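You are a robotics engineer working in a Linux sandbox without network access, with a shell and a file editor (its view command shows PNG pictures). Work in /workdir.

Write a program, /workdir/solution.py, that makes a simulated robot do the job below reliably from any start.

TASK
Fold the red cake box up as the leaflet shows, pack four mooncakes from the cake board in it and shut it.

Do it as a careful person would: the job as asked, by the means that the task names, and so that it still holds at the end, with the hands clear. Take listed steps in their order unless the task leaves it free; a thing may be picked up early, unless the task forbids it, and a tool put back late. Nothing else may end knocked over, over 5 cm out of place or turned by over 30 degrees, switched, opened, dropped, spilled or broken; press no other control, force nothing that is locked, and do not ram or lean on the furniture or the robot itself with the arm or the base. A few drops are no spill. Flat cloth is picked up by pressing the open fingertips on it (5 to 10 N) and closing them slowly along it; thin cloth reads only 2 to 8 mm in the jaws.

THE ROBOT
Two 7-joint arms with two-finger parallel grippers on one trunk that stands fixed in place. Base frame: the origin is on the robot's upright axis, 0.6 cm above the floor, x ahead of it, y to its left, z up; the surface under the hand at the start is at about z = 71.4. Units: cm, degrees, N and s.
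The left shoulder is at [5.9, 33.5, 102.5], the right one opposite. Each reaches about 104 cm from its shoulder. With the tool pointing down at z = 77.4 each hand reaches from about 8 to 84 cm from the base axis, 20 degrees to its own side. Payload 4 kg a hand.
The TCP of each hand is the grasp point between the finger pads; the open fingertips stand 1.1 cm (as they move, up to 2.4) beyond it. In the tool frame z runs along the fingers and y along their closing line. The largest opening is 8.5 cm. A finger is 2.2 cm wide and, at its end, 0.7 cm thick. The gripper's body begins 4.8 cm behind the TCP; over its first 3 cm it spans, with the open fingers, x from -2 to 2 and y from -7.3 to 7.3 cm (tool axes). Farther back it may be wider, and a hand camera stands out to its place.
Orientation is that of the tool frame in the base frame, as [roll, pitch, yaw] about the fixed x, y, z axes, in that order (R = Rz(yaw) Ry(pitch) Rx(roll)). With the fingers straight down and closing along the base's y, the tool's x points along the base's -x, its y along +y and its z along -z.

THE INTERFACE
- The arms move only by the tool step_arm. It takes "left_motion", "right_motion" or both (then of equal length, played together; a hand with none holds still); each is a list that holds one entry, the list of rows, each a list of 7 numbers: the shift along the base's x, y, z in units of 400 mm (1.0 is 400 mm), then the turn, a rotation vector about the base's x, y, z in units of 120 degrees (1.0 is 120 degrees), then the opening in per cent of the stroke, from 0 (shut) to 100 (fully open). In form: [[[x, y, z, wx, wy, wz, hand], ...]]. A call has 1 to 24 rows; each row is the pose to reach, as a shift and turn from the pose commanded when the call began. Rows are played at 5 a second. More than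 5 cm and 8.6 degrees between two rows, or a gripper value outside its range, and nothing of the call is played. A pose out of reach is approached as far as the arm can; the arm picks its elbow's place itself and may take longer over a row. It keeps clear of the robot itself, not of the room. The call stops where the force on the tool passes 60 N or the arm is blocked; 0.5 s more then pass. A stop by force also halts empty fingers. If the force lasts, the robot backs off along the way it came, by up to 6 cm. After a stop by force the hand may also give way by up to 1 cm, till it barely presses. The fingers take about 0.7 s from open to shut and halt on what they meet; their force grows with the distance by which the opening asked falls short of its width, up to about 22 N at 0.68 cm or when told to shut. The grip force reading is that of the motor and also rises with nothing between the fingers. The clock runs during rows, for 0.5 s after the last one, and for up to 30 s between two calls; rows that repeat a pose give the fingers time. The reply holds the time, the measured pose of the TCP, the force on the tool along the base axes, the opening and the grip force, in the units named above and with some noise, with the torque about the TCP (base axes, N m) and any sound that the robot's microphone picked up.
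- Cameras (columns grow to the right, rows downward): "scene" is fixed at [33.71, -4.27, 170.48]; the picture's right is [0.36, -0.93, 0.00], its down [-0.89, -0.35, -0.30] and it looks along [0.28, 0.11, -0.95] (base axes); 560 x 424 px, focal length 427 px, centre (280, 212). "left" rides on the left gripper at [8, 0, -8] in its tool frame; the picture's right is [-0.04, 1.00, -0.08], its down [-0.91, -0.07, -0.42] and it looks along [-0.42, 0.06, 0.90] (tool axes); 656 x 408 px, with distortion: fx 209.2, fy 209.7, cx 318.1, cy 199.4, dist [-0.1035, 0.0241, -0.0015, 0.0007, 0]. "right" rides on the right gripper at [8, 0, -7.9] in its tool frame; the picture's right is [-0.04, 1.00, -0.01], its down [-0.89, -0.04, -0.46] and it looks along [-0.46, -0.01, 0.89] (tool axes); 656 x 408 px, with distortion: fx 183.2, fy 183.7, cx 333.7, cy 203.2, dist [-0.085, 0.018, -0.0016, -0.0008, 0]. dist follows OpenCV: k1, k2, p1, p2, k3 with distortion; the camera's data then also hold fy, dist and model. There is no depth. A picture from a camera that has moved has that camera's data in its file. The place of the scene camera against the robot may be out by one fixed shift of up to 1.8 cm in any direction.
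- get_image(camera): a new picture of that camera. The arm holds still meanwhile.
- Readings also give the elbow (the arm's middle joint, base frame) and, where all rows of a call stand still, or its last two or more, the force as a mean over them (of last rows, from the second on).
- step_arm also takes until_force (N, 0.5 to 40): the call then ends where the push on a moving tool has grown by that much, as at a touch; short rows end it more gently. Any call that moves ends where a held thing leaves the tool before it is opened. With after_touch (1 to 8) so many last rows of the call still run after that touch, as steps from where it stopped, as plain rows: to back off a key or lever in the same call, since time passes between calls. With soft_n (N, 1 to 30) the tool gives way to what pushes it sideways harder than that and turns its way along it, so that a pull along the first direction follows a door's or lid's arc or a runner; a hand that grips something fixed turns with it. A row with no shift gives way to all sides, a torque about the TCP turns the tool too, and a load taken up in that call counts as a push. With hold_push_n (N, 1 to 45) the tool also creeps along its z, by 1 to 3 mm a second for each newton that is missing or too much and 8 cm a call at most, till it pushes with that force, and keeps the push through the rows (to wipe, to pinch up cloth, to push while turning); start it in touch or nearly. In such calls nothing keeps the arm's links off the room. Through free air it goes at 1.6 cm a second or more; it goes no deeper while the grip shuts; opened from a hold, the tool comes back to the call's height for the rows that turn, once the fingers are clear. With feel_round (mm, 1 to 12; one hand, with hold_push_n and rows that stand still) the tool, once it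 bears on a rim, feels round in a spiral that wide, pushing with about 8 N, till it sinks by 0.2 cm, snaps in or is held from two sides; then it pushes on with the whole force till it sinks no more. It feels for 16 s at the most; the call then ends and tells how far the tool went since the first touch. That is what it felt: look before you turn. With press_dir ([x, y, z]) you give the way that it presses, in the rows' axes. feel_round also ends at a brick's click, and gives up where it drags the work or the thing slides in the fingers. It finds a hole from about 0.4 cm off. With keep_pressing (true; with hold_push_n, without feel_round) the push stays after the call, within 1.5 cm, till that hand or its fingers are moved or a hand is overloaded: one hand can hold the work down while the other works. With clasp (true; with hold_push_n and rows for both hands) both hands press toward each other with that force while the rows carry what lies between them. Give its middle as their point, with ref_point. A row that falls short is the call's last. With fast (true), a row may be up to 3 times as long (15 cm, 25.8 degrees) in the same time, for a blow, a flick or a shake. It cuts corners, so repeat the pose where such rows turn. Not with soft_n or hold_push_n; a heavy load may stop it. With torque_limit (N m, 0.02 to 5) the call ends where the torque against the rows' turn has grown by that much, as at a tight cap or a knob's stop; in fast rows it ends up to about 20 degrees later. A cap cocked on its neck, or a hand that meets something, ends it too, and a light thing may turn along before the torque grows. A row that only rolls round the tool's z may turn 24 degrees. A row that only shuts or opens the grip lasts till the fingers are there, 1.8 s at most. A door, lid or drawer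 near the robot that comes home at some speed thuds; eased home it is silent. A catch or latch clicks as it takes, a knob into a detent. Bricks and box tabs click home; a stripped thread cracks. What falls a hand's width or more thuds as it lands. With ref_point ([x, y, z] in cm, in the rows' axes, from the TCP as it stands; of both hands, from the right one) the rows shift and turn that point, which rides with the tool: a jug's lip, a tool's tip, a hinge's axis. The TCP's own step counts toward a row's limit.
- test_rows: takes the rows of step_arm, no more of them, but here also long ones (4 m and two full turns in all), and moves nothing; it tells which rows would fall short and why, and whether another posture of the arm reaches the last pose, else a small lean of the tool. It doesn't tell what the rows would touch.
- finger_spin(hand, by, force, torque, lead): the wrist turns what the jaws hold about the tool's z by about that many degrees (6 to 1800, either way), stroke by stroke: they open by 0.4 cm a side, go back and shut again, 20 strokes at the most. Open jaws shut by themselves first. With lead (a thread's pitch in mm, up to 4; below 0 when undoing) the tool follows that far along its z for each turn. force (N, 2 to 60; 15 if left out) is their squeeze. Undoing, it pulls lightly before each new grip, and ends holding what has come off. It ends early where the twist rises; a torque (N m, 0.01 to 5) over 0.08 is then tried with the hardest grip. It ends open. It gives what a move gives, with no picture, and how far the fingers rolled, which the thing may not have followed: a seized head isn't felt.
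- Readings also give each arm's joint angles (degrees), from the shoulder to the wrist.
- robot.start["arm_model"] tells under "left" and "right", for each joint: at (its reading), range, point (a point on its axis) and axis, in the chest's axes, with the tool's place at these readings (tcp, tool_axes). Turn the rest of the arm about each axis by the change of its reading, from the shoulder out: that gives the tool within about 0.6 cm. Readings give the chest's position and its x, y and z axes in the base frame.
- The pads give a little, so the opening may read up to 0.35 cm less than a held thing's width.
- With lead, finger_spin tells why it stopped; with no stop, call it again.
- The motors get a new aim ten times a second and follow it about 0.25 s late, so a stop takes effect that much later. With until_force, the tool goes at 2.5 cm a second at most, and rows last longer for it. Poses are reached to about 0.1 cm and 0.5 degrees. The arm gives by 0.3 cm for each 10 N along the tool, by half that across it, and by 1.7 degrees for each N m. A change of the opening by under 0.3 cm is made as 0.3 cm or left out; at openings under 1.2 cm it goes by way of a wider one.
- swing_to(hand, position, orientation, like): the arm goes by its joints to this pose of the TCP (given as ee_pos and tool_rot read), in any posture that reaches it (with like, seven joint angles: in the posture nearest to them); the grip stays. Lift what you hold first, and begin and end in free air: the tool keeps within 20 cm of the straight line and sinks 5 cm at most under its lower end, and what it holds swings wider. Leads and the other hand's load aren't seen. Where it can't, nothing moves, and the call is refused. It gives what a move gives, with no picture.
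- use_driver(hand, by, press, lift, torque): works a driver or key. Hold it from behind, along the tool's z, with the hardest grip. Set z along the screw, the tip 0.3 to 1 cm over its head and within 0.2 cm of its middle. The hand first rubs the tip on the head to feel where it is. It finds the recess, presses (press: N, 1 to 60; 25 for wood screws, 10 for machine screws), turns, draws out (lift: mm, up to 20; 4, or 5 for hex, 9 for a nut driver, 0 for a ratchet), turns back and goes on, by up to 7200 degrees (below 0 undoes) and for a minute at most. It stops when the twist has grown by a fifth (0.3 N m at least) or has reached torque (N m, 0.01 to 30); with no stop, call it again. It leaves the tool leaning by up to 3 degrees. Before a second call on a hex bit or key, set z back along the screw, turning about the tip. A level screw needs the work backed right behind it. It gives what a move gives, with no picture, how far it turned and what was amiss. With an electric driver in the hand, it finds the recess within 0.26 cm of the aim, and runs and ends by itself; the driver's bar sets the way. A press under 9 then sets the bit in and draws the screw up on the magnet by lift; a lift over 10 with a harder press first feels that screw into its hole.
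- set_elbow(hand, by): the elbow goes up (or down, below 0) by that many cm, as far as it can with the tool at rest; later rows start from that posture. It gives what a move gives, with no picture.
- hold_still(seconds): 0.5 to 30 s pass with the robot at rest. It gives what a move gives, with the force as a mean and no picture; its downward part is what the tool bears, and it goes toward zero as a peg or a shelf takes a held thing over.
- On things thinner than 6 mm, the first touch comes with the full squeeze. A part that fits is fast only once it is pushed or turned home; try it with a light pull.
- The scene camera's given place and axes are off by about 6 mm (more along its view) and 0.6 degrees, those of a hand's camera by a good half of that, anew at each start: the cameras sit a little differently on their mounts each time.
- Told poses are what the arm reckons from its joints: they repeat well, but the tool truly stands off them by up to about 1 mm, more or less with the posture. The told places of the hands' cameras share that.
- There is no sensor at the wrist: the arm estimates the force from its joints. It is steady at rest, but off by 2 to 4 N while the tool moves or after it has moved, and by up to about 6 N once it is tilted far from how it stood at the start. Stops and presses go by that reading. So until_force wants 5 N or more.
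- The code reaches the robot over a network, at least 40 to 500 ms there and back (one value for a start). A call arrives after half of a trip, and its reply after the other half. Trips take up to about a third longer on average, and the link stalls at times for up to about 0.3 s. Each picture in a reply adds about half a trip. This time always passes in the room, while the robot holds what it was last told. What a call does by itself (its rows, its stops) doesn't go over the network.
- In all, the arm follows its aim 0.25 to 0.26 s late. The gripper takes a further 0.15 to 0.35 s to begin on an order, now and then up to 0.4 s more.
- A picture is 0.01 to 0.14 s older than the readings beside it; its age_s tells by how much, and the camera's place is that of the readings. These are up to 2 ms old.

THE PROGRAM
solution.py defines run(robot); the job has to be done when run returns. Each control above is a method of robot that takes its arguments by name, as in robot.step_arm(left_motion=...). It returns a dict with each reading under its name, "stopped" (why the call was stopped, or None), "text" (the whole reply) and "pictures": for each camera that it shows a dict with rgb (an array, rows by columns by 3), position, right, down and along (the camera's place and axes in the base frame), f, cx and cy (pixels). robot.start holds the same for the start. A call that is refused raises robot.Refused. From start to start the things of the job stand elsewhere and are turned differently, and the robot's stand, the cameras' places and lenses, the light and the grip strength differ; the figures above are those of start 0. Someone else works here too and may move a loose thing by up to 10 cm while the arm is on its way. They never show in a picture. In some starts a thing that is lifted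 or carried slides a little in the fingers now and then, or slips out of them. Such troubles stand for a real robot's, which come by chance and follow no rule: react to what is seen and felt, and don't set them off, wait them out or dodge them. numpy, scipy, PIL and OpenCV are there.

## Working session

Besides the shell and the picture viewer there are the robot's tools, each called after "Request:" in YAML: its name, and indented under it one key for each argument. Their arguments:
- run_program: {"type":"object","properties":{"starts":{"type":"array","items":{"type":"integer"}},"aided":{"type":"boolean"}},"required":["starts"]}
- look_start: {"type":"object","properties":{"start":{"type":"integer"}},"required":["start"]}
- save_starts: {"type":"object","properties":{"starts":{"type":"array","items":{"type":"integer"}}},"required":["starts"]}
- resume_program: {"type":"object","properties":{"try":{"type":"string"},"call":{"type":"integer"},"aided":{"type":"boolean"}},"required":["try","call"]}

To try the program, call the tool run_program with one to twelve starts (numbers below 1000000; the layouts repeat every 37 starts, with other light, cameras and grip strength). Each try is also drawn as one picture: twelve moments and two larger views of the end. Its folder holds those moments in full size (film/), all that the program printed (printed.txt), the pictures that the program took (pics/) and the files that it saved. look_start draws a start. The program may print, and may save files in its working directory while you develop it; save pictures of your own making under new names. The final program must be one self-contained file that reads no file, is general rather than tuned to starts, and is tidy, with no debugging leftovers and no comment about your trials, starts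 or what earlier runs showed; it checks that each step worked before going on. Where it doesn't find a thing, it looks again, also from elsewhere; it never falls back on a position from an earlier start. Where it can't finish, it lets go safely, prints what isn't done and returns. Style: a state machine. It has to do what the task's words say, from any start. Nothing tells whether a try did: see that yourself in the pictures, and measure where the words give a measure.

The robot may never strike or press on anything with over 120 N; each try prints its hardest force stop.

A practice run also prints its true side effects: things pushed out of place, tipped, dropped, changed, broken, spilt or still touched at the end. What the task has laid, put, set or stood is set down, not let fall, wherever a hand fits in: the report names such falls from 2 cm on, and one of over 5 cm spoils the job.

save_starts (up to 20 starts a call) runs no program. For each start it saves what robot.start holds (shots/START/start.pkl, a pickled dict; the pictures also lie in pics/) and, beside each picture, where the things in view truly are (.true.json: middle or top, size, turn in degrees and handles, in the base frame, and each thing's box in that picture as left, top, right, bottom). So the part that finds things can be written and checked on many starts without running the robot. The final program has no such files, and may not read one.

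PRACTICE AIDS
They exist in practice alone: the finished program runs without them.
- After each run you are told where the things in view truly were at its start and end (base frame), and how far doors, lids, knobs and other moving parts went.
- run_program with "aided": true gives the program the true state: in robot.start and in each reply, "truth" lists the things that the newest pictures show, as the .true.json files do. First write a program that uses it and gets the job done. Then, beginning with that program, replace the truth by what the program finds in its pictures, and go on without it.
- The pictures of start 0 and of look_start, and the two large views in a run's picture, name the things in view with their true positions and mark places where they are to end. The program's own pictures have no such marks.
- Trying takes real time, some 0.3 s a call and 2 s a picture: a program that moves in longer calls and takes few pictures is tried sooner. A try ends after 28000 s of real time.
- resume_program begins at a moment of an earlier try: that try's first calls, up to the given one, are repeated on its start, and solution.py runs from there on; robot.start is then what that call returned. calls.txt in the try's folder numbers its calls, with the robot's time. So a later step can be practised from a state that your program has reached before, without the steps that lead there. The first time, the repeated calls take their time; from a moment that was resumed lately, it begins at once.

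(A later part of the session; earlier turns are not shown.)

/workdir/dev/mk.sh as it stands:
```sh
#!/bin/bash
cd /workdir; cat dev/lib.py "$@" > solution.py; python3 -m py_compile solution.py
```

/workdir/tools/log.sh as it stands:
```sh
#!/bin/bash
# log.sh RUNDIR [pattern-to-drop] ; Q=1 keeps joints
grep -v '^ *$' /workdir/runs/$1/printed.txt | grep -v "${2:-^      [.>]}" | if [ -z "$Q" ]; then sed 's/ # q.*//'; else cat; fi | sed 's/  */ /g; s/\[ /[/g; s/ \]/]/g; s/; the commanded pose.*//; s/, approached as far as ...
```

```bash
cd /workdir && cat src/p5_job.py
```

```text
# ----------------------------------------------------------------------------------- the job

TABLE_GUESS = 71.4
TRIES = 5
AGAIN, DONE = 'again', 'done'
LOCKED = {'front': 90, 'rim': 87, 'inner': 93, 'left side': 91, 'right side': 91,
          'left front ear': 90, 'right front ear': 90}


def behind_panel(radius, angle):
    """The point on the outer face of a panel, folded up by angle, at radius from its hinge."""
    return (0, CARD / 2) + radius * polar(angle) - CARD / 2 * polar(angle + 90)


def out_of_the_way(hand, away):
    """The rotation of a hand that holds the box down and leans away from the work."""
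    camera_side = max(np.cross(Z, away), np.cross(away, Z), key=lambda v: v @ heading(180 - 65 * SIGN[hand]))
    return leaning(upright(camera_side), away, 25)


class Workplace:
    """What all the states share: the arms, the cameras, the box as last seen, and common moves."""

    def __init__(self, robot):
        self.robot = robot
        self.arms = Arms(robot)
        self.mounts = {hand: np.zeros(6) for hand in OTHER}
        self.red_levels = dict.fromkeys(OTHER, 0.55)
        self.box = None
        self.table = None
        self.bias = np.zeros(3)  # by how much the one camera that watches the box misplaces it
        self.in_work = {}        # the creases being folded, with the angles that they may have
        self.loose = set()       # the creases that were folded and that nothing holds

    # -- looking

    def view(self, hand):
        view = View(self.robot.get_image(camera=hand)['pictures'][hand], self.mounts[hand])
        view.set_red_level(self.red_levels[hand])
        return view

    def look(self, *hands, folds=None):
        """Find the box anew. folds names creases that were just worked, with angles to try."""
        views = [self.view(hand) for hand in hands]
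        folds = folds or {}
        doubts = {**POSE_DOUBT, **dict.fromkeys(sorted(self.loose), 3), **dict.fromkeys(folds, 6)}

        def fitted(box):
            box = refine(views, search_folds(views, box, folds), doubts)[0]
            return np.mean([view.agreement(box) for view in views]), box

        quality, box = fitted(self.box)
        for good_enough, *search in ((0.85, 13, 32, 1), (0.6, 30, 180, 2)):
            if quality < good_enough:
                quality, box = max((quality, box), fitted(search_pose(views[0], self.box, *search)), key=first)
        require(quality > 0.5, 'the box does not look as it should')
        self.box = self.box.changed({name: box[name] for name in (*POSE_DOUBT, *folds)})
        return self.box

    def inspect(self, expected=()):
        """Look at the box and the creases in work from both sides, with the hands off it."""
        self.box = self.box.changed(expected)
        self.stand_by(LEFT, RIGHT)
        self.look(LEFT, RIGHT, folds=self.in_work)
        self.loose |= set(self.in_work)
        return self.box

    # -- moving

    def park(self, hand):
        y, azimuth = (-26, 180) if hand == RIGHT else (np.clip(self.box['y'] + 30, 34, 54), 200)
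        self.arms.travel(hand, Pose(vec(46, y, TABLE_GUESS + 26), upright(heading(azimuth))))

    def untangle(self):
        """Bring each arm in front of its shoulder, with its elbow out."""
        for hand in sorted(OTHER, key=lambda h: SIGN[h] * self.arms.aim[h].tip[1]):
            self.arms.swing(hand, Pose(vec(48, -SIGN[hand] * 26, TABLE_GUESS + 32), upright(-X)))

    def stand_by(self, *hands):
        """Bring hands to their waiting places, from which they see each wall at different slants."""
        for hand in hands:
            ahead = 9 * self.box.ex[0] ** 2 if hand == RIGHT else 0
            spot = self.box.origin + (ahead - 1, -SIGN[hand] * 20, 17)
            self.arms.travel(hand, self.arms.reaching(hand, spot, upright(-X)))

    def outward(self, hand):
        return SIGN[hand] * self.box.ex

    def approach(self, hand, target):
        """Bring a hand to the pose target() by the box, while the other hand watches the box."""
        for _ in range(TRIES):
            self.stand_by(OTHER[hand])
            self.arms.travel(hand, target())
            before = self.box.pose
            shift = self.look(OTHER[hand]).pose - before
            if np.all(abs(shift) < (1.1, 1.1, 3)):
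                self.bias = shift * 2 / 3
                return self.correct_bias()
        raise Setback('the box does not stay in its place')

    def correct_bias(self):
        self.box = self.box.moved_to(self.box.pose - self.bias)
        return self.box

    def watch(self, hand):
        """Have the hand that watched an approach look once more."""
        self.look(hand)
        return self.correct_bias()

    def hold(self, hand, spot, rotation, press, side=0):
        """Pin the box to the table: press the fingertips on a spot, aiming press cm under it."""
        def above(height):
            return self.arms.reaching(hand, self.box.point(*spot) + height * Z, self.box.axes @ slant, side)

        slant = self.box.axes.T @ rotation
        self.approach(hand, lambda: above(12 - spot[2]))
        self.arms.travel(hand, above(11 - spot[2]), above(0.7), step=1.5)
        self.arms.move(hand, above(-press), step=0.6)
        require(self.arms.give(hand)[2] > press - 0.5, 'the box is not under the fingers')
        return self.watch(OTHER[hand])

    def hold_floor(self, hand, spot, away):
        return self.hold(hand, (*spot, CARD), out_of_the_way(hand, away), 1.8)

    def lift_off(self, hand):
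        aim = self.arms.aim[hand]
        self.arms.move(hand, aim.shifted(2.4 * Z), step=0.8)
        clear = self.arms.reaching(hand, vec(*aim.tip[:2], self.box['z'] + 12), aim.rotation)
        self.arms.move(hand, clear._replace(gap=aim.gap), step=2)

    def let_go(self):
        """Draw both hands back along their fingers; the one that pins the box goes last."""
        for hand in sorted(OTHER, key=lambda h: self.arms.give(h)[2]):
            for _ in range(2):
                try:
                    self.draw_back(hand)
                    break
                except OutOfReach:
                    self.arms.raise_elbow(hand)
                except Setback as trouble:
                    print(f'The {hand} hand could not draw back all the way: {trouble}')

    def draw_back(self, hand):
        arms = self.arms
        if arms.opening(hand) > 0.1:
            arms.grip(hand, np.clip(arms.opening(hand) + 0.8, 3, STROKE))
        pose = arms.measured(hand).shifted(0.5 * Z)
        back = pose.tip - 8 * pose.rotation[:, 2]
        clear = [arms.reaching(hand, point, pose.rotation)._replace(gap=pose.gap)
                 for point in (back, vec(*back[:2], max(back[2], TABLE_GUESS + 17)))]
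        if pose.tip[2] < TABLE_GUESS + 24:
            arms.move(hand, pose, *clear, step=1)

    def slide_box(self, *needs):
        """Slide the box with the left hand to where the coming work can best be done."""
        arms = self.arms
        for _ in range(TRIES):
            goal = self.table.best_pose(needs, arms.shoulders)
            now, best = self.table.awkwardness([self.box.pose, goal], needs[0], arms.shoulders)
            if now < best + 2:
                return
            self.park(RIGHT)
            self.drag(goal)
        raise Setback('the box does not follow the hand')

    def drag(self, goal):
        """Pinch a side wall and lead the box by it along a free route."""
        arms = self.arms
        x = -SIDE_X if self.box['left side'] > 60 else SIDE_X

        def over(pose, height, gap=0):
            box = self.box.moved_to(pose)
            return Pose(box.point(x, 0, height), upright(-box.ey), gap)

        self.stand_by(LEFT)
        start = self.look(LEFT).pose
        arms.travel(LEFT, over(start, 10, 3.5), over(start, 1.6, 3.5), step=2)
        arms.move(LEFT, over(start, 1.6), dwell=4)
        require(0.05 < arms.opening(LEFT) < 0.6, 'the wall is not between the fingers')
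        route = self.table.route(start, goal)
        arms.move(LEFT, *(over(pose, 1.8) for pose in (start, *route)), step=1.2, dwell=1)
        arms.move(LEFT, over(goal, 1.6), over(goal, 1.6, 3.5), dwell=3)
        self.lift_off(LEFT)
        self.box = self.box.moved_to(goal)
        self.inspect()


class Survey(Workplace):
    """The states that find the blank and the table and measure how the cameras sit."""

    LOOKOUTS = ((48, 16), (56, 28), (54, 2))

    def find_box(self):
        self.untangle()
        for x, y in self.LOOKOUTS:
            self.arms.travel(LEFT, Pose(vec(x, y, TABLE_GUESS + 30), upright(-X)))
            view = self.view(LEFT)
            box = find_blank(view, TABLE_GUESS)
            if view.agreement(box) > 0.8:
                self.box, self.red_levels[LEFT] = box, view.red_level
                return
        raise Setback('the flat box is nowhere in sight')

    def feel_table(self):
        """Take the table's height from a touch on the box's floor."""
        arms = self.arms
        spot = Pose(self.box.point(0, 0, CARD), upright(-X))
        arms.travel(LEFT, spot.shifted(10 * Z), spot.shifted(3 * Z))
        touched = arms.move(LEFT, spot.shifted(-2.5 * Z), step=0.25, until_force=8)
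        tip = arms.measured(LEFT).tip
        arms.travel(LEFT, spot.shifted(20 * Z))
        require(touched, 'the table is not where it seemed')
        self.box = self.box.changed({'z': tip[2] - CARD})
        require(np.linalg.norm(self.look(LEFT).origin - tip) < 6, 'the box has been moved')

    def calibrate(self, hand, azimuths):
        """Fit the camera's mount to pictures of the flat blank, taken with the hand turned about."""
        views = []
        for azimuth, (y, height) in zip(azimuths, ((0, 14), (7, 27), (12, 17))):
            spot = self.box.point(0, y, height)
            self.arms.travel(hand, self.arms.reaching(hand, spot, upright(heading(azimuth))))
            views.append(self.view(hand))
        self.red_levels[hand] = np.median([learn_red_level(view, self.box) for view in views])
        for view in views:
            view.set_red_level(self.red_levels[hand])
        box, mount = refine(views, self.box, POSE_DOUBT, np.zeros(6))
        if min(view.agreement(box) for view in views) < 0.8:
            self.stand_by(hand)
            self.look(hand)
            raise Setback('the box has been moved')
        self.box, self.mounts[hand] = box, mount
        return views

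    def map_table(self):
        self.park(RIGHT)
        views = self.calibrate(LEFT, (180, 340, 260))
        self.park(LEFT)
        views += [self.view(LEFT), *self.calibrate(RIGHT, (20, 100, 180))]
        self.table = TableMap(views, self.box)
        self.stand_by(RIGHT)


class Tray(Workplace):
    """The states that fold the tray: the leaflet's pictures 2 to 5.

    A crease springs back to about two thirds of its fold, so each is folded well past its end.
    """

    def prise_up(self, hand, hinge, outward, width, rotation, top, pull):
        """Raise a panel that lies flat: press on its cut edge and carry that up by friction."""
        arms, holder = self.arms, OTHER[hand]
        side = -np.sign(rotation[:, 0] @ outward)

        def at(u, z):
            return arms.reaching(hand, hinge + u * outward + z * Z, rotation, side)

        def corner():
            return arms.measured(hand).tip - FINGER_HALF * outward - hinge

        arms.travel(hand, at(width + 0.8, 9), at(width + 0.8, 1), step=3)
        arms.move(hand, at(width + 0.8, -0.25), step=0.5)
        hinge = hinge + corner()[2] * Z
        arms.move(hand, at(width + 0.8, -0.1), at(width, -0.1), step=0.5)
        pinned = arms.aim[holder]
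        arms.move_both({hand: at(width - 1.7, -0.1), holder: pinned.shifted(pull * outward)}, 5)
        pivot = vec(corner() @ outward - width, CARD / 2)

        def arc(angle):
            push = min(angle / 4, 4) * polar(angle + 90) - np.interp(angle, [30, 50], [21, 16]) * polar(angle)
            return at(*(pivot + width * polar(angle) - CARD / 2 * polar(angle + 90) + push * (0.08, 0.05)))

        arms.move(hand, *map(arc, range(0, top + 1, 4)), step=0.5, dwell=4)
        arms.move_both({hand: at(width + 1, width * polar(top)[1]), holder: pinned}, 5)
        arms.move(hand, at(width + 1.2, 0.3), step=1)

    def fold_first_side(self):
        """Fold the side that is the easier to get at as the blank lies."""
        box, table, shoulders = self.box, self.table, self.arms.shoulders

        def difficulty(option):
            side, away = option
            worker, holder = box.origin + 14 * self.outward(side), box.origin + 14 * away
            stretch = [np.linalg.norm((p - shoulders[h])[:2]) - REACH for h, p in ((LEFT, worker), (RIGHT, holder))]
            wanting = [*stretch, 1 - table.depth(worker[:2]), 4 - table.room(worker[None, :2])[0]]
            return (np.maximum(wanting, 0) ** 2).sum() + (holder - worker)[1] / 2 + 12 * away @ self.outward(side)

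        side, away = min(((side, turn(Z, swing) @ -self.outward(side))
                          for side in OTHER for swing in range(-40, 41, 10)), key=difficulty)
        self.fold_side(side, LEFT, away)

    def fold_second_side(self):
        side = min(OTHER, key=lambda s: self.box[s + ' side'])
        self.fold_side(side, side, -self.outward(side))

    def fold_side(self, side, hand, away):
        arms, name = self.arms, side + ' side'
        self.in_work = {name: range(0, 91, 10), side + ' front ear': (-25, 0), side + ' back ear': (-25, 0)}
        box = self.hold_floor(OTHER[hand], (0, 0), away)
        outward = self.outward(side)
        hinge = box.origin + SIDE_X * outward

        def at(u, z, lean=0):
            return arms.reaching(hand, hinge + u * outward + z * Z, leaning(upright(-outward), outward, lean), 1)

        def arc(angle):
            return at(*behind_panel(3.6, angle), np.interp(angle, [50, 95], [0, 20]))

        if box[name] < 25:
            self.prise_up(hand, hinge, outward, 4.35, upright(-outward), 48, 0.5)
        else:
            arms.travel(hand, at(5.6, 9), at(5.6, 0.4), step=2)
        arms.move(hand, at(4, 0.3), *map(arc, np.linspace(15, 162, 24)), step=0.7)
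        arms.wait(4)
        arms.move(hand, *map(arc, (125, 100, 80, 65)), at(7, 9), step=1.5)
        self.lift_off(OTHER[hand])
        require(self.inspect({name: 90})[name] > 72, f'the {name} is not up')

    def fold_ear(self, hand, end):
        arms, name, wall = self.arms, f'{hand} {end} ear', hand + ' side'
        sign = 1 if end == 'back' else -1
        self.in_work = {name: range(-30, 91, 15), wall: range(60, 91, 10)}
        box = self.hold_floor(OTHER[hand], (0, -4 * sign), -self.outward(hand))

        def at(u, v, z):
            """The finger's middle, 1.5 cm up from its tip, u outside the wall and v beyond its end."""
            point = box.point(SIGN[hand] * (SIDE_X + u), sign * (EAR_Y + v), z)
            rotation = arms.in_reach(hand, point, upright(-box.ey), box.ex)
            return Pose(point + 1.5 * rotation[:, 2], rotation)

        def arc(angle, z=2.7):
            return at(*(3.9 * polar(90 + angle) + 1.3 * polar(angle)), z)

        arms.travel(hand, arc(-60, 8.5))
        arms.travel(hand, arc(-60), step=1.5)
        arms.move(hand, *map(arc, range(-48, 161, 8)))
        arms.wait(3)
        arms.move(hand, *map(arc, (135, 110, 90, 70, 60)), arc(60, 8.5), at(3.8, -4, 8.5))
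        arms.move(hand, at(3.8, -4, 4), at(1.15, -4, 4), step=1, dwell=3)
        arms.move(hand, at(3.8, -4, 4), at(6, -4, 10), step=1.5)
        self.lift_off(OTHER[hand])
        box = self.inspect({name: 90, wall: 90})
        require(box[name] > 55 and box[wall] > 75, f'the {name} is not folded in')

    def hold_for_front(self):
        return self.hold_floor(LEFT, (-1.2, 1.6), unit(self.box.ey - self.box.ex))

    def fold_front(self):
        """Curl the front's three creases, then push the front wall upright."""
        arms = self.arms
        self.in_work = {'front': range(0, 71, 10), 'inner': range(0, 61, 15)}
        box = self.hold_for_front()

        def at(u, z, lean=0):
            rotation = leaning(upright(-box.ey), -box.ey, lean)
            return arms.reaching(RIGHT, box.point(0, -END_Y - u, z), rotation, -1, box.ey)

        def curl(angle):
            point = (0, 0.1) + WALL * polar(angle) + 0.7 * polar(2 * angle) + 2.7 * polar(3 * angle + 12)
            return at(*point, min(20, angle * 1.5))

        def push(angle):
            return at(*(3.4 * polar(angle)), np.interp(angle, [15, 30, 55, 85], [20, 30, 25, 0]))

        arms.travel(RIGHT, at(10, 12).shifted(14 * box.ex))
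        if box['front'] + box['inner'] < 15:
            self.prise_up(RIGHT, box.point(0, -12.9, 0), -box.ey, 4.2, upright(-box.ey), 56, 0.9)
        else:
            arms.travel(RIGHT, at(10, 10), at(10, 0.4), step=2)
        arms.move(RIGHT, at(8.5, 0.3), *map(curl, range(0, 41, 2)), step=0.7)
        arms.wait(2)
        arms.move(RIGHT, curl(30), curl(20), at(9, 3, 10), at(8, 0.6, 10), step=1)
        arms.move(RIGHT, at(6, 0.7, 15), at(4.7, 0.8, 18), *map(push, range(18, 99, 8)), step=0.7)
        arms.wait(3)
        arms.move(RIGHT, at(4, 3), at(6, 5), at(6, 12), at(6, 14).shifted(14 * box.ex))
        self.lift_off(LEFT)
        require(self.inspect({'front': 45, 'rim': 3, 'inner': 45})['front'] > 33, 'the front wall is not up')

    def roll_inner_wall(self):
        """Draw the inner wall over the ears, pinch it upright and press on it till its tabs click."""
        arms = self.arms
        if self.box['front'] < 33:
            self.fold_front()
        self.in_work = {'front': range(20, 91, 10), 'rim': (3, 30, 87), 'inner': (45, 70, 93)}
        box = self.hold_for_front()

        def astride(y, z, lean, squeeze=0):
            """The inner fingertip at y, z and the outer finger against the front wall or its top."""
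            point = box.point(2.3, y, z + 0.3)
            slant = leaning(leaning(upright(-box.ex), box.ex, 22), box.ey, lean)
            rotation = arms.in_reach(RIGHT, point, slant, box.ex)
            _, inward, up = rotation[:, 1] @ box.axes
            span = 4.4 if z > 5 else (y + 8.3) / inward if up > 0 else (y + 8.3) * inward + (z - 4.5) * up
            return Pose(point - rotation[:, 1] * span / 2, rotation, span - squeeze)

        def pinch(*places):
            for place in places:
                arms.move(RIGHT, astride(*place), step=0.3, dwell=2)

        def on_rim(z, y=-7.7, x=-4.7):
            return Pose(box.point(x, y, z), leaning(upright(box.ey), -box.ex, 42))

        arms.travel(RIGHT, astride(-14.5, 14, -10).shifted(12 * box.ex), astride(-14.5, 11, -20))
        ceiling = np.interp(box['rim'] + box['inner'], [55, 85], [7.1, 5.4])
        over_the_top = ((-14.5, 6, -20), (-11, 6.6, -20), (-8.5, 7.1, -25), (-7, 7.1, -30),
                        (-6.1, 6.6, -30), (-5.6, 6, -30), (-5.2, 5.4, -30))
        arms.move(RIGHT, *(astride(y, min(z, ceiling), lean) for y, z, lean in over_the_top), step=1)
        pinch((-5, 4.8, -25), (-5.2, 3.9, -20), (-5.7, 3, -10), (-6.3, 2.4, 0), (-6.5, 2.3, 18), (-6.6, 2.2, 36, 0.3),
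              (-7, 2, 36, 0.7), (-7.1, 1.9, 18, 0.3), (-7.35, 1.5, 0))
        if arms.opening(RIGHT) > 1.5 or box['front'] > 80:
            # The tabs have run aground short of their slots: take the wall lower down and lift it.
            pinch((-5.3, 2.5, 0), (-5.3, 1, 0), (-6, 1, 0), (-6.6, 1.3, 0), (-7.35, 1.7, 0), (-7.35, 1.9, 0, 0.9))
        require(0.6 < arms.opening(RIGHT) < 1.7, 'the inner wall jams')
        self.lift_off(LEFT)
        arms.travel(LEFT, on_rim(11, x=-7), on_rim(6), step=2)
        for _ in range(3):
            arms.move(LEFT, on_rim(arms.measured(LEFT).tip[2] - box['z'] - 1.7, -7.2), step=0.4, dwell=3)
        arms.move(RIGHT, astride(-7.35, 1.8, 0, -2), dwell=4)
        arms.move(RIGHT, *(arms.aim[RIGHT].shifted(x * box.ex + z * Z) for x, z in ((3, 7), (12, 12))), step=3)
        self.lift_off(LEFT)
        box = self.inspect(LOCKED)
        require(arms.clicks and box['front'] > 80, 'the inner wall has not locked')
        self.box = box.changed(LOCKED)
        self.loose -= set(LOCKED)
```

```bash
cd /workdir && cat src/p6_lid.py src/p7_pack.py src/p8_run.py
```

```text
class Lid(Workplace):
    """The states that raise the lid, fold its wings and flap, and shut it: pictures 6 to 8."""

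    def from_the_left(self, point, roll=0):
        """A rotation that lays the left hand's fingers low, so that they get under the lid."""
        ex = self.box.ex
        return self.arms.in_reach(LEFT, point, turn(ex, -roll) @ leaning(upright(ex), -ex, 55), Z)

    def clear_back_hinge(self):
        """Nudge the left back ear in: a hand in the tray may have pushed it out over the back wall."""
        def at(y, z, x=-4):
            point = self.box.point(x, EAR_Y + y, z)
            return self.arms.reaching(LEFT, point, upright(self.box.ey), -1, self.box.ex)

        self.arms.travel(LEFT, at(2.5, 12, -15), at(2.5, 8))
        self.arms.move(LEFT, at(2.5, 2), at(-0.2, 2), step=0.8, dwell=3)
        self.arms.move(LEFT, at(2.5, 2), at(2.5, 8), at(6, 10, -15), step=2)

    def raise_lid(self):
        """Tip the tray by its front wall, put a finger under the lifted lid and push that upright."""
        arms = self.arms
        self.in_work = {'back': range(0, 61, 10)}

        def pinch(z, gap=0, tilt=0):
            foot, tipped = self.box.point(2.5, -8.3, 0), turn(self.box.ex, tilt)
            rotation = arms.in_reach(RIGHT, foot, upright(-self.box.ex), self.box.ey)
            return Pose(foot + tipped @ (0.5 * self.box.ey + z * Z), tipped @ rotation, gap)

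        def low(x, y, z):
            return Pose(box.point(x, y, z), self.from_the_left(box.point(x, y, z)))

        def arc(angle, x=-8.7):
            below = np.interp(angle, [35, 90], [2.6, 1.4])
            return low(x, *((END_Y, CARD / 2) + 14 * polar(angle) + below * polar(angle - 90)))

        self.approach(RIGHT, lambda: pinch(11, 3))
        arms.travel(RIGHT, pinch(9, 3), pinch(1, 3), step=1.5)
        arms.move(RIGHT, pinch(1), dwell=4)
        require(0.6 < arms.opening(RIGHT) < 1.3, 'the front wall is not between the fingers')
        box = self.watch(LEFT)
        self.clear_back_hinge()
        arms.travel(LEFT, low(-15, 19, 8))
        arms.move(RIGHT, *(pinch(1, tilt=tilt) for tilt in range(3, 22, 3)))
        arms.travel(LEFT, low(-8.5, 19, 7), step=2)
        arms.move(RIGHT, *(pinch(1, tilt=tilt) for tilt in range(18, -1, -2)), pinch(0.6))
        arms.move(LEFT, *map(arc, range(39, 89, 7)), step=1.5)
        arms.wait(3)
        arms.move(LEFT, *map(arc, (75, 60, 45, 35)), arc(35, -15), step=2)
        arms.move(RIGHT, pinch(0.8, 3), dwell=3)
        self.lift_off(RIGHT)
        require(self.inspect({'back': 35})['back'] > 20, 'the lid is not up')

    def fold_wing(self, hand):
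        """Put a finger under the wing, press the lid down beside it and fold the wing over."""
        arms, holder, name = self.arms, OTHER[hand], hand + ' wing'
        self.in_work = {name: range(0, 101, 20), 'back': range(15, 56, 10)}
        slid = np.zeros(3)

        def at(u, z, lean=35):
            outward = self.outward(hand)
            rotation = leaning(upright(-outward), outward, lean)
            point = self.box.point(0, 20.5, z) + (WING_X + u) * outward + slid
            return arms.reaching(hand, point, rotation, 1, rotation[:, 0])

        def arc(angle):
            radius = np.interp(angle, [50, 90, 150], [1.9, 2.4, 2.7])
            return at(*behind_panel(radius, angle), np.interp(angle, [60, 110], [35, 20]))

        def press(angle, height=1):
            point = box.point(0, *((END_Y, height) + 12 * polar(angle)))
            away = unit(self.outward(holder) + 0.7 * unit((arms.shoulders[holder] - point) * (1, 1, 0)))
            return arms.reaching(holder, point, out_of_the_way(holder, away))

        box = self.approach(hand, lambda: at(7, 9))
        top = box['back'] + 15
        arms.travel(hand, at(7, 8), at(6, 3), at(1.3, 1.5), step=2)
        arms.travel(holder, press(top, 6), press(top))
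        arms.move(holder, *map(press, np.linspace(top, 0, 11)), press(0, -1.5), step=0.8)
        slid = (arms.measured(holder).tip - press(0).tip) * (1, 1, 0)
        arms.move(hand, *map(arc, range(55, 176, 8)), step=0.7)
        arms.wait(4)
        arms.move(hand, *map(arc, (140, 115, 90, 70)), at(7, 9, 20), step=1.5)
        arms.move(holder, *map(press, np.linspace(0, top, 11)), press(top, 6), step=1.1)
        require(self.inspect({name: 90})[name] > 65, f'the {name} is not folded in')

    def fold_flap(self):
        """Draw the lid upright by its flap, grip the flap by its faces and bend it over."""
        arms = self.arms
        self.in_work = {'flap': range(0, 81, 20), 'back': range(15, 66, 10)}
        box = self.hold_floor(RIGHT, (0.6, 0), self.box.ex)
        slant = leaning(upright(box.ex), -box.ex, 15)

        def hook(angle, gap=8, above=0):
            """The far finger's pad just behind the flap's edge."""
            point = box.point(-1, *((END_Y, above - 1.9) + 23 * polar(angle)))
            rotation = arms.in_reach(LEFT, point - gap / 2 * box.ey, slant, box.ex)
            return Pose(point + rotation[:, 1] * gap / 2, rotation, gap)

        def face(angle, fold, gap=0, radius=1.4):
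            point = (END_Y, CARD / 2) + (WALL + LID) * polar(angle) + radius * polar(angle + fold)
            point += max(gap - CARD, 0) / 2 * polar(angle + fold + 90)
            return Pose(box.point(-1, *point), turn(box.ex, angle + fold - 90) @ slant, gap)

        start = box['back'] + 0.8 * box['lid'] - 8
        arms.travel(LEFT, hook(start, above=13).shifted(-12 * box.ex - 8 * box.ey), hook(start, above=11))
        arms.move(LEFT, *(hook(a, np.interp(a, [50, 86], [8, 3])) for a in np.linspace(start, 86, 11)), step=2)
        for gap in (2, 1, 0):
            arms.move(LEFT, face(87, 3, gap), dwell=2)
        require(0.1 < arms.opening(LEFT) < 0.6, 'the flap is not between the fingers')
        arms.move(LEFT, *(face(np.interp(f, [3, 70, 92], [87, 35, 32]), f) for f in np.linspace(9, 92, 15)), step=2)
        arms.move(LEFT, *(face(*step) for step in np.linspace((34, 85), (48, 52), 5)), step=2)
        arms.move(LEFT, face(48, 52, 2), dwell=4)
        arms.move(LEFT, face(48, 52, 2, 8), face(48, 52, 2, 8).shifted(-14 * box.ex - 8 * box.ey), step=2)
        self.lift_off(RIGHT)
        require(self.inspect({'flap': 45})['flap'] > 20, 'the flap is not folded')

    def shut_lid(self):
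        """Bring the lid down with the left hand, while the right one tucks the flap in."""
        arms = self.arms
        self.in_work = {'back': range(30, 91, 15), 'lid': range(0, 91, 10), 'flap': (45, 90)}
        slant = leaning(upright(-self.box.ey), self.box.ex, 15)
        box = self.hold(RIGHT, (-2, -7.9, 4.6), leaning(slant, -self.box.ey, 20), 0.8, -1)
        pinned = arms.aim[RIGHT]

        def sweep(angle, x=-4):
            """One finger leads the lid; as that comes down, the other one backs the back wall."""
            wall = np.interp(angle, [0, 48, 90, 125, 140, 180, 183], [0, 48, 80, 85, 90, 90, 92])
            lead = (END_Y + np.interp(angle, [110, 150], [0.55, 0]), 0) + WALL * polar(wall) + behind_panel(7.3, angle)
            lead += 4 * (polar(min(angle, 90)) - (0, 1))
            gap = np.interp(angle, [40, 110], [0, STROKE])
            roll = np.interp(angle, [100, 120, 150], [35, 55, 34] if box['lid'] > 25 else [0, 14, 34])
            if angle > 150:
                along, down = 8.7 - lead[0], lead[1] - 3
                gap, roll = np.hypot(along, down), np.degrees(np.arctan2(down, along))
            point = box.point(x, *(lead + gap / 2 * polar(-roll)))
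            return Pose.by_corner(point, self.from_the_left(point, roll), -1, gap)

        def tuck(angle, droop, radius):
            """The finger's side against the flap, which droops from the lid's edge by this angle."""
            point = (END_Y + 0.2, WALL) + LID * polar(angle) + behind_panel(radius, 180 + droop)
            return arms.reaching(RIGHT, box.point(-3, *point), leaning(slant, -box.ey, 5), -1)

        start = np.clip(box['back'] + box['lid'] - 16, 16, 140)
        arms.travel(LEFT, sweep(start, -13).shifted(7 * Z), sweep(start, -12))
        arms.move(LEFT, sweep(start, -6), *map(sweep, np.arange(start + 5, 130, 10)), step=1.5)
        arms.move(LEFT, sweep(140), sweep(152), step=0.7)
        require(arms.give(LEFT)[2] < 1.2, 'the wings do not go in')
        arms.move(RIGHT, pinned.shifted(1.6 * Z), pinned.shifted(2.7 * Z - 1.6 * box.ey), step=0.5)
        arms.move(RIGHT, pinned.shifted(5 * Z - 4 * box.ey), tuck(152, 15, 6), tuck(152, 20, 4.4))
        arms.move(RIGHT, *(tuck(152, droop, 4.2) for droop in range(30, 71, 10)), step=0.5)
        for angle, *flap in ((156, 88, 3.8), (162, 100, 3.2), (168, 104, 2.5)):
            arms.move_both({LEFT: sweep(angle), RIGHT: tuck(angle, *flap)}, 4)
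        arms.move(LEFT, sweep(174), step=0.4)
        require(arms.give(LEFT)[2] < 1.2, 'the lid does not go down')
        arms.move(RIGHT, pinned.shifted(1.7 * Z - 1.1 * box.ey), pinned.shifted(5 * Z - 4 * box.ey), step=0.5)
        arms.move(LEFT, sweep(180), sweep(181), step=0.4, dwell=3)
        arms.move(LEFT, sweep(181).shifted(3 * Z), step=0.5)
        arms.move(LEFT, sweep(181).shifted(10 * Z), step=2)
        self.lift_off(RIGHT)
        arms.wait(5)
        box = self.inspect({'back': 90, 'lid': 90, 'flap': 90})
        require(box['back'] + box['lid'] > 174 and box['flap'] > 65, 'the lid is not shut')


class Packing(Workplace):
    """The state that packs the cakes, one at a time, with the right hand."""

    SLOTS = vec((-3.2, 3.5), (3.2, 3.5), (-3.2, -2.95), (3.2, -2.95))
    WALLS = along_outline([(-7.5, -7.3), (7.5, -7.3), (7.5, 7.7), (-7.5, 7.7)], 0.5)[0]
    CAKE_LOOKOUTS = ((62, -18), (46, -24), (40, -8), (68, 2), (56, -32))
    NOTCH = 0.04
    light_grip = 0.65   # N; the jaws bite hard when they are told to close much further
    sample_cake = None
    rounds = 0

    def in_box(self, point):
        return np.all(abs((point - self.box.origin) @ self.box.axes[:, :2]) < SIDE_X)

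    def see_cakes(self):
        """The cakes that the right hand's camera shows, wherever they stand.

        One that is not clearly on the board gets a height that suits both board and table.
        """
        view, table_z = self.view(RIGHT), self.box['z']
        height = table_z + BOARD + CAKE_HEIGHT / 2
        self.sample_cake = self.sample_cake or typical_cake(view, height)
        if not self.sample_cake:
            return []
        board, cakes = np.median(self.sample_cake.surroundings, 0), []
        for patch in spot_cakes(view, height, self.sample_cake.colour):
            on_board = np.mean(np.linalg.norm(patch.surroundings - board, axis=1) < 0.15) > 0.45
            base = CARD if self.in_box(patch.place) else BOARD if on_board else 0.6 * BOARD
            doubts = 0.5 * (not on_board) + 5 * (not patch.patterned)
            cakes.append(Cake(*measure_cake(view, vec(*patch.place[:2], table_z + base)), doubts))
        return cakes

    def search_cakes(self):
        """Cakes outside the box. Those that show no pattern count only when there are no others."""
        sightings = []
        for x, y in self.CAKE_LOOKOUTS:
            self.arms.travel(RIGHT, self.arms.reaching(RIGHT, vec(x, y, self.box['z'] + 22), upright(-X)))
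            cakes = [cake for cake in self.see_cakes() if not self.in_box(cake.foot)]
            if any(cake.doubts < 1 for cake in cakes):
                return cakes
            sightings += cakes
        require(sightings, 'there is no further cake in sight')
        return [max(sightings, key=lambda a: sum(np.linalg.norm(a.foot - b.foot) < 1.2 for b in sightings))]

    def look_into_box(self):
        """The free slots, the cakes in the box, and those of them that are off the slots."""
        self.park(LEFT)
        box = self.look(LEFT)
        if not self.sample_cake:
            return self.SLOTS, [], []
        self.arms.travel(RIGHT, self.arms.reaching(RIGHT, box.point(4, 0, 17), upright(-box.ex)))
        cakes = [cake for cake in self.see_cakes() if self.in_box(cake.foot)]
        slots = placed(self.SLOTS, box.pose)[0]
        distances = np.array([np.linalg.norm(slots - cake.foot[:2], axis=1) for cake in cakes]).reshape(-1, 4)
        seated = distances < 1.3
        return self.SLOTS[~seated.any(0)], cakes, [c for c, s in zip(cakes, seated.any(1)) if not s]

    def finger_room(self, cake, cakes, rotation):
        """How far the fingers, on either side of a cake, are from the other cakes and the walls."""
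        rims = [other.foot[:2] + CAKE_RADIUS * ROUND for other in cakes if other is not cake]
        obstacles = np.vstack([placed(self.WALLS, self.box.pose)[0], *rims])
        fingers = cake.foot + np.outer((-1, 1), rotation[:, 1]) * (CAKE_RADIUS + 1.2)
        return np.linalg.norm(fingers[:, None, :2] - obstacles, axis=-1).min()

    def plan_grip(self, cake, cakes):
        """The awkwardness and rotation of the best grip on a cake: pads level, fingers clear."""
        def rated(azimuth):
            rotation = self.arms.in_reach(RIGHT, cake.foot + 9 * Z, upright(heading(azimuth)))
            room = self.finger_room(cake, cakes, rotation)
            return max(2.8 - room, 0) ** 2 + (6 * rotation[2, 1]) ** 2 + abs(azimuth - 45) / 300, rotation

        return min(map(rated, range(-45, 136, 10)), key=first)

    def around(self, foot, rotation, gap):
        """The pose that has the pads on either side of a cake which stands at foot."""
        return Pose(foot + CAKE_HEIGHT / 2 * Z + 0.5 * rotation[:, 2], rotation, gap)

    def come_over(self, cake, cakes):
        """Bring the open fingers to just over a cake, looking on the way whether all is as it was."""
        for _ in range(TRIES):
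            rotation = self.plan_grip(cake, cakes)[1]
            room = min(self.finger_room(cake, cakes, rotation), 2)
            for above, gap in (9 * Z, STROKE), (3.5 * rotation[:, 2] / rotation[2, 2], 6.5):
                before = cake.foot
                self.arms.travel(RIGHT, self.around(before + above, rotation, gap))
                cakes = self.see_cakes()
                require(cakes, 'the cake has gone')
                cake = min(cakes, key=lambda c: np.linalg.norm(c.foot - before))
                if np.linalg.norm(cake.foot - before) > 1.5 or self.finger_room(cake, cakes, rotation) < room - 0.6:
                    break
            else:
                return cake._replace(foot=(cake.foot + before) / 2), rotation
        raise Setback('the cake does not stay in its place')

    def squeezes(self, count):
        """Readings of the right hand's grip force, each taken at rest."""
        for _ in range(count):
            self.arms.wait(0.5)
            yield self.arms.squeeze(RIGHT)

    def take_cake(self, choice, cakes):
        """Close the fingers, little by little, on the one of choice that is the easiest to get at."""
        def awkwardness(cake):
            return cake.doubts + self.plan_grip(cake, cakes)[0] + np.linalg.norm(cake.foot - origin) / 40

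        arms, origin = self.arms, self.box.origin
        cake, rotation = self.come_over(min(choice, key=awkwardness), cakes)
        width = np.clip(2 * cake.radius + 0.65, 5, 5.5)
        grip = self.around(cake.foot, rotation, width)
        wide = grip.opened(width + 1.2)
        arms.travel(RIGHT, wide.shifted(-3.5 * rotation[:, 2]), wide, step=0.8)
        for gap in np.arange(width + 0.3, width - 1.3, -self.NOTCH):
            arms.move(RIGHT, grip.opened(gap + 0.5), grip.opened(gap), dwell=2)
            if any(force > 0.25 for force in self.squeezes(2)) and np.mean([*self.squeezes(5)]) > self.light_grip:
                return cake
        raise Setback('there is no cake between the fingers')

    def check_hold(self):
        if not any(force > 0.3 for force in self.squeezes(8)):
            raise Slipped('the cake is not between the fingers')

    def try_lift(self):
        """Lift the cake a little. If it does not come along, the next grip will be a shade firmer."""
        try:
            self.arms.move(RIGHT, self.arms.aim[RIGHT].shifted(2.4 * Z), step=0.8, dwell=5, carrying=True)
            self.check_hold()
        except Slipped:
            self.light_grip += 0.15
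            raise

    def carry_in(self, cake, slot):
        """Carry the cake low over the table, lift it over the wall and set it down in the slot."""
        arms = self.arms
        _, taken, gap = arms.aim[RIGHT]
        rotation = arms.in_reach(RIGHT, self.box.point(*slot, 4), upright(unit(self.box.ey - self.box.ex)))
        dip = CAKE_RADIUS * np.linalg.norm((rotation @ taken[2])[:2])

        def over(x, y, z, wider=0):
            return self.around(self.box.point(x, y, z), rotation, gap + wider)

        if self.in_box(cake.foot):
            arms.move(RIGHT, arms.aim[RIGHT].shifted(1.2 * Z), over(*slot, 4), step=1, carrying=True)
        else:
            lifted = self.around(vec(*cake.foot[:2], self.box['z'] + 4.8), taken, gap)
            arms.move(RIGHT, lifted, over(13, slot[1], 4.8 + dip), step=2, carrying=True)
            before = self.look(LEFT).origin
            high = 5.3 + dip + before[2] + BOARD - cake.foot[2]
            arms.move(RIGHT, over(11, slot[1], high), over(4, slot[1], high), over(*slot, high - 1),
                      step=2, carrying=True)
            require(np.linalg.norm(self.look(LEFT).origin - before) < 1.5, 'the box has been moved')
        self.check_hold()
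        arms.move(RIGHT, over(*slot, CARD - 0.1), step=0.6, dwell=1)
        arms.move(RIGHT, over(*slot, CARD - 0.1, 0.8), dwell=3)
        arms.move(RIGHT, arms.aim[RIGHT].shifted(-8 * rotation[:, 2]), step=1.5)

    def put_back(self, grip):
        above = (pose.shifted((self.box['z'] + 7 - pose.tip[2]) * Z) for pose in (self.arms.aim[RIGHT], grip))
        self.arms.move(RIGHT, *above, grip, step=1)

    def pack_cakes(self):
        free, inside, astray = self.look_into_box()
        if not len(free):
            return None
        self.rounds += 1
        require(self.rounds <= 3 * len(self.SLOTS), 'the cakes do not get into their places')
        cakes = inside if astray else self.search_cakes()
        cake = self.take_cake(astray or cakes, cakes)
        grip = self.arms.aim[RIGHT]
        try:
            self.try_lift()
            self.carry_in(cake, free[0])
        except Setback as trouble:
            if not isinstance(trouble, Slipped):
                self.put_back(grip)
            raise
        return AGAIN


class Job(Survey, Tray, Lid, Packing):
    """The state machine. A state that meets a setback lets go, looks again and has another try."""

    def states(self):
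        return {
            'find the box': self.find_box,
            'feel the table': self.feel_table,
            'map the table': self.map_table,
            'fold one side up': self.fold_first_side,
            'turn the box to the hands': partial(self.slide_box, FOR_WALLS, FOR_FRONT, FOR_LID),
            'fold the other side up': self.fold_second_side,
            'fold the right front ear in': partial(self.fold_ear, RIGHT, 'front'),
            'fold the right back ear in': partial(self.fold_ear, RIGHT, 'back'),
            'fold the left front ear in': partial(self.fold_ear, LEFT, 'front'),
            'fold the left back ear in': partial(self.fold_ear, LEFT, 'back'),
            'make room for the front': partial(self.slide_box, FOR_FRONT, FOR_LID),
            'fold the front wall up': self.fold_front,
            'roll the inner wall in': self.roll_inner_wall,
            'make room for the lid': partial(self.slide_box, FOR_LID, FOR_PACKING),
            'raise the lid': self.raise_lid,
            'fold the left wing in': partial(self.fold_wing, LEFT),
            'fold the right wing in': partial(self.fold_wing, RIGHT),
            'fold the flap': self.fold_flap,
            'bring the box to the cakes': partial(self.slide_box, FOR_PACKING),
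            'pack the cakes': self.pack_cakes,
            'shut the lid': self.shut_lid,
        }

    def run(self):
        actions = self.states()
        order = [*actions, DONE]
        state, setbacks = order[0], 0
        while state != DONE:
            try:
                if self.in_work:
                    self.inspect()
                if actions[state]() != AGAIN:
                    state = order[order.index(state) + 1]
                setbacks, self.in_work = 0, {}
            except (Setback, self.robot.Refused) as trouble:
                print(f'Setback at "{state}": {trouble}')
                self.let_go()
                setbacks += 1
                if setbacks == TRIES:
                    print('Not done:', '; '.join(order[order.index(state):-1]))
                    return
        print('The box is folded, packed and shut.')


def run(robot):
    Job(robot).run()
```

```bash
cd /workdir && cat tools/sum.sh mk.sh; sed -n 1,114p src/p9_dev.py; for r in runs/08[0-3]_start*; do echo -n "$r: "; sed -n '/=== 12/,/=== 13/p' $r/printed.txt | grep -E ' l \[ *-4\.[0-9] +-7\.[0-9] +(5\.[0-9]|6\.[0-9 ])' | head -1 | sed 's/.*# //' | tr '\n' ' '; sed -n '/=== 12/,/=== 13/p' $r/printed.txt | grep look | head -1 | cut -c1-50; done
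```

```text
#!/bin/bash
# sum.sh NNN : setbacks and the last looks of each try of a run
for d in /workdir/runs/$1_*; do r=$(basename $d); echo "## $r"; /workdir/tools/log.sh $r > /tmp/l.txt
grep -E "Setback|Not done|Error|thud" /tmp/l.txt | cut -c1-120 | uniq -c | sed 's/^ *//'; grep " cakes " /tmp/l.txt | grep IN | tail -1 | sed 's/^ *\(\[[0-9]*\] cakes ...\).*IN/\1/'; grep "look lr" /tmp/l.txt | tail -1; done
#!/bin/bash
# mk.sh            -> final program ; mk.sh FROM TO [STATE] [TRIES] -> with dev hooks
cd /workdir
if [ -z "$1" ]; then cat src/p[0-8]_*.py > solution.py; else cat src/p[0-9]_*.py > solution.py; echo "FROM, TO, STATE = $1, $2, '$3'" >> solution.py; echo "PEEK = [$4]" >> solution.py; fi
python3 -m py_compile solution.py


# ======================= development hooks
import pickle, os, traceback
np.set_printoptions(precision=2, suppress=True, linewidth=220)
TN = {'front wall': 'front', 'wall top': 'rim', 'inner wall': 'inner', 'back wall': 'back', 'lid flap': 'flap', 'left lid wing': 'left wing', 'right lid wing': 'right wing'}
def short(n): return ''.join(w[0] for w in n.split()).upper() if ' ' in n else n[:2]
class Spy:
    def __init__(s, r): s.r = r; s.start = r.start; s.Refused = r.Refused; s.n = 0; s.th = {}; s.cakes = []; s.pics = []; s.log = []
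    def __getattr__(s, k):
        def f(**kw):
            rep = getattr(s.r, k)(**kw); s.n += 1
            if k == 'get_image':
                s.pics.append((kw['camera'], s.n, rep['pictures'][kw['camera']]['position']))
                t = rep.get('truth') or []
                if isinstance(t, dict): t = t.get('things', t)
                s.cakes = [q for q in t if q['name'] == 'mooncake']
                for q in t: n = q['name'].replace('red cake box ', ''); s.th[TN.get(n, n)] = q
            else:
                s.th = {}; s.pics = []
                t = [l for l in rep['text'].split('\n') if not l.startswith(('left_', 'right_', 'chest', 'time'))]
                t = [l for l in t if re.search('stopped|reach|heard|clear|short|block', l)]
                if t: print(f'   [{s.n}] !!', ' | '.join(t)[:260])
            return rep
        return f
def truth_pose(th):
    PIV = {'left side': (-7.65, 0), 'right side': (7.65, 0), 'front': (0, -8.15), 'back': (0, 8.15)}
    m = [v for k, v in PIV.items() if k in th]; w = [th[k]['pivot'][:2] for k in PIV if k in th]
    if 'red cake box' in th: m.append((0, 0)); w.append(th['red cake box']['centre'][:2])
    if len(m) < 2: return None
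    m = np.array(m, float); w = np.array(w); mc = m - m.mean(0); wc = w - w.mean(0)
    a = np.degrees(np.arctan2((mc[:, 0] * wc[:, 1] - mc[:, 1] * wc[:, 0]).sum(), (mc * wc).sum()))
    return vec(*(w.mean(0) - turn(Z, a)[:2, :2] @ m.mean(0)), a)
_look = Workplace.look; _agree = View.agreement; AG = []
def agreement(v, b): a = _agree(v, b); AG.append(a); return a
View.agreement = agreement
def look(self, *hands, **kw):
    r = self.robot; prior = self.box; AG.clear(); r.pics = []; loose = set(self.loose)
    try: return _look(self, *hands, **kw)
    finally:
        tp = truth_pose(r.th); b = self.box; ang = {k: v['now'] for k, v in r.th.items() if 'now' in v}
        err = '' if tp is None else 'err %s %.1f' % ((b.pose - tp)[:2] @ b.axes[:2, :2], wrap(b['yaw'] - tp[2]))
        show = [k for k in PANELS if k in (kw.get('folds') or ()) or abs(ang.get(k, b[k]) - b[k]) > 8]
        print(f' [{r.n}] look', ''.join(h[0] for h in hands), np.round(b.pose, 1), err, 'ag', np.round(AG, 2), ' '.join(f"{short(k)}={b[k]:.0f}/{ang.get(k, np.nan):.0f}" for k in show), ('TILT %s' % r.th['red cake box']['tilt']) if r.th.get('red cake box', {}).get('tilt') else '')
        r.log.append(dict(n=r.n, pics=r.pics, prior=prior.state, fit=b.state, kw=kw, loose=loose, pose=tp, ang=ang, mounts=dict(self.mounts), levels=dict(self.red_levels)))
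Workplace.look = look
_see = Packing.see_cakes
def see_cakes(self):
    r = self.robot; r.pics = []; got = _see(self); T = [vec(*q['centre']) for q in r.cakes]; txt = []
    for c in got:
        q = min(r.cakes, key=lambda q: np.linalg.norm(q['centre'][:2] - c.foot[:2]), default=None)
        txt.append('%s' % np.round(c.foot, 1) if q is None else '%s dD%.1f' % (np.round(c.foot - vec(*q['centre'][:2], q['foot_top_z'][0]), 1), 2 * c.radius - q['size'][0]))
    print(f' [{r.n}] cakes {len(got)}/{len(T)}', ' '.join(txt), 'IN', *[np.round((t - self.box.origin) @ self.box.axes, 1) for t in T if self.in_box(t)])
    r.log.append(dict(n=r.n, pics=r.pics, fit=self.box.state, cakes=r.cakes, sample=self.sample_cake and tuple(self.sample_cake), mounts=dict(self.mounts), levels=dict(self.red_levels)))
    if CHEAT: got += [Cake(vec(*q['centre'][:2], q['foot_top_z'][0]), 2.3) for q in r.cakes if self.in_box(vec(*q['centre'])) and all(np.linalg.norm(q['centre'][:2] - c.foot[:2]) > 2 for c in got)]
    return got
Packing.see_cakes = see_cakes
CHEAT = False
_sq = Packing.squeezes
def squeezes(self, count):
    print('   sq%d' % count, end=' ')
    try:
        for f in _sq(self, count): print(f, end=' '); yield f
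    finally: print()
Packing.squeezes = squeezes
_play = Arms.play
PEEK = set(); NOW = [0]; SHOWN = {}; JOB = []
def play(self, paths, **kw):
    try: return _play(self, paths, **kw)
    finally:
        r = self.robot; b = JOB[0].box
        for h in paths:
            g = self.give(h); q = self.reply[h + '_joint angles']; tip = self.measured(h).tip
            if b: tip, g = (tip - b.origin) @ b.axes, g @ b.axes
            print(f'      .[{r.n}] {h[0]}', np.round(tip, 1), 'give', g, 'gap', self.opening(h), self.reply[h + '_grip_force'], '# q', np.round(q).astype(int), 'el', np.round(self.reply[h + '_elbow']).astype(int))
        if NOW[0] in PEEK and tip[2] < 10:
            r.get_image(camera=h); t = r.th.get('red cake box', {}); tp = truth_pose(r.th)
            print('      >', '' if tp is None else np.round(np.r_[(tp - b.pose)[:2] @ b.axes[:2, :2], wrap(tp[2] - b['yaw'])], 1), t.get('tilt') or '', ' '.join(f"{short(k)}={v['now']:.0f}" for k, v in sorted(r.th.items()) if 'now' in v and abs(v['now'] - SHOWN.get(k, 0)) > 1.5 and not SHOWN.update({k: v['now']})))
Arms.play = play
_states = Job.states
def states(self):
    acts = _states(self); out = {}
    for i, (k, f) in enumerate(acts.items()):
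        def g(i=i, k=k, f=f):
            print(f'=== {i} {k} (after call {self.robot.n})'); snap(self, i); NOW[0] = i
            try: res = f()
            except Setback:
                if i in PEEK: raise RuntimeError(traceback.format_exc().split('\n')[-2]) from None
                raise
            if 'calib' in k or 'map' in k: print('   mounts', self.mounts, self.red_levels, 'z %.2f' % self.box['z'], self.robot.th.get('red cake box', {}).get('centre'), 'edge', self.table.edge)
            return res
        if FROM <= i <= TO: out[k] = g
    return out
def snap(self, i):
    d = {k: v for k, v in vars(self).items() if k not in ('robot', 'arms', 'box', 'table', 'sample_cake')}
    if not os.path.exists(f'state{i}.pkl'): pickle.dump((d, self.box and self.box.state, self.table and vars(self.table), self.robot.n), open(f'state{i}.pkl', 'wb'))
Job.states = states
def run(robot):
    global FROM, TO, STATE
    spy = Spy(robot); job = Job(spy); JOB.append(job)
    if ':' in STATE:
        def off(c):
            n = pickle.load(open(f'/workdir/runs/{c[0]}/state{c[1]}.pkl', 'rb'))[3]
            t = [float(l.split()[1]) for l in open(f'/workdir/runs/{c[0]}/calls.txt') if l.split()[0] == str(n)]
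            return abs(t[0] - robot.start['time_s'])
        c = min((c.split(':') for c in STATE.split(',')), key=off); STATE, FROM, TO = c[0], int(c[1]), int(c[2])
    if STATE:
        d, b, t, spy.n = pickle.load(open(f'/workdir/runs/{STATE}/state{FROM}.pkl', 'rb')); vars(job).update(d); job.box = Box(**b)
        job.in_work = globals().get('IN_WORK', {}) if off((STATE, FROM)) > 1 else job.in_work
        if t: job.table = TableMap.__new__(TableMap); vars(job.table).update(t)
    try: job.run(); snap(job, TO + 1); print('=== end after call', spy.n)
    except Exception: t = traceback.format_exc().split('\n'); print(*t[-2 if 'Setback' in t[-2] else -7:], sep='\n')
    finally:
        pickle.dump(spy.log, open('looks.pkl', 'wb')); print(' ' * 3000)
runs/080_start43: runs/080_start52: runs/080_start55: runs/080_start58: runs/081_start43: runs/081_start5: runs/081_start52: runs/081_start55: runs/081_start58: runs/082_start100: q [-42  55 -49 137 -84   4  86] el [ 31  56 127]  [232] look r [ 44.7  10.9 -82.8] err [-0.02 -0.41
runs/082_start101: q [-30  46 -28 126 -53  28  60] el [ 32  48 132]  [195] look r [ 47.6  11.9 -89.3] err [-0.09  0.11
runs/082_start104: q [-19  52 -36 117 -50  19  43] el [ 37  44 128]  [250] look r [ 53.8   2.9 -87.9] err [ 0.01 -0.  
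runs/082_start107: q [-29  51 -35 122 -46  21  47] el [ 34  50 129]  [224] look r [ 50.9   9.3 -88.3] err [-0.17  0.79
runs/082_start108: q [-33  49 -29 116 -37  33  44] el [ 32  51 130]  [210] look r [ 53.   14.9 -89.2] err [ 0.04 -0.22
runs/082_start82: q [-24  53 -21  99 -32  48  42] el [ 37  47 128]  [212] look r [ 57.1  13.9 -97.4] err [-0.04 -0.05
runs/082_start85: q [-34  51 -29 111 -33  36  41] el [ 32  51 129]  [209] look r [ 54.9  16.1 -89. ] err [-0.15 -0.27
runs/082_start86: q [-35  55 -50 129 -62   3  54] el [ 34  53 127]  [201] look r [ 50.5   8.  -79.7] err [ 0.04 -0.04
runs/082_start97: q [-36  49 -23 115 -33  41  51] el [ 31  52 130]  [196] look r [ 49.4  19.  -94.4] err [ 0.02 -0.06
runs/082_start98: q [-41  47 -26 122 -38  35  54] el [ 29  53 131]  [195] look r [ 47.8  19.9 -88.6] err [ 0.06 -0.27
runs/083_start107: q [-28  50 -33 122 -47  24  48] el [ 34  49 130]  [200] look r [ 50.8   9.1 -88.9] err [-0.2   0.75
runs/083_start117: q [-30  47 -32 125 -49  25  52] el [ 32  49 131]  [201] look r [ 48.8   9.9 -89. ] err [ 0.06 -0.08
runs/083_start119: q [-23  54 -20  96 -30  51  43] el [ 37  47 127]  [212] look r [  57.2   13.9 -100.7] err [0.09 0.0
runs/083_start130:  [208] look r [ 46.8  19.1 -61.6] err [-0.06  0.13
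runs/083_start132: q [-22  50 -29 119 -53  25  51] el [ 35  45 130]  [195] look r [ 51.9   6.8 -89.1] err [ 0.04 -0.16
runs/083_start133: q [-34  45 -26 128 -50  30  61] el [ 30  50 132]  [197] look r [ 46.2  15.3 -88.7] err [-0.1   0.11
runs/083_start93: q [-63  61 -53 142 -40  -4  46] el [ 22  66 123]  [211] look r [ 46.   21.9 -68.9] err [0.05 0.07] 
runs/083_start96: q [-38  45 -24 126 -45  34  59] el [ 29  51 132]  [195] look r [ 46.6  18.2 -88.6] err [-0.04  0.03
```

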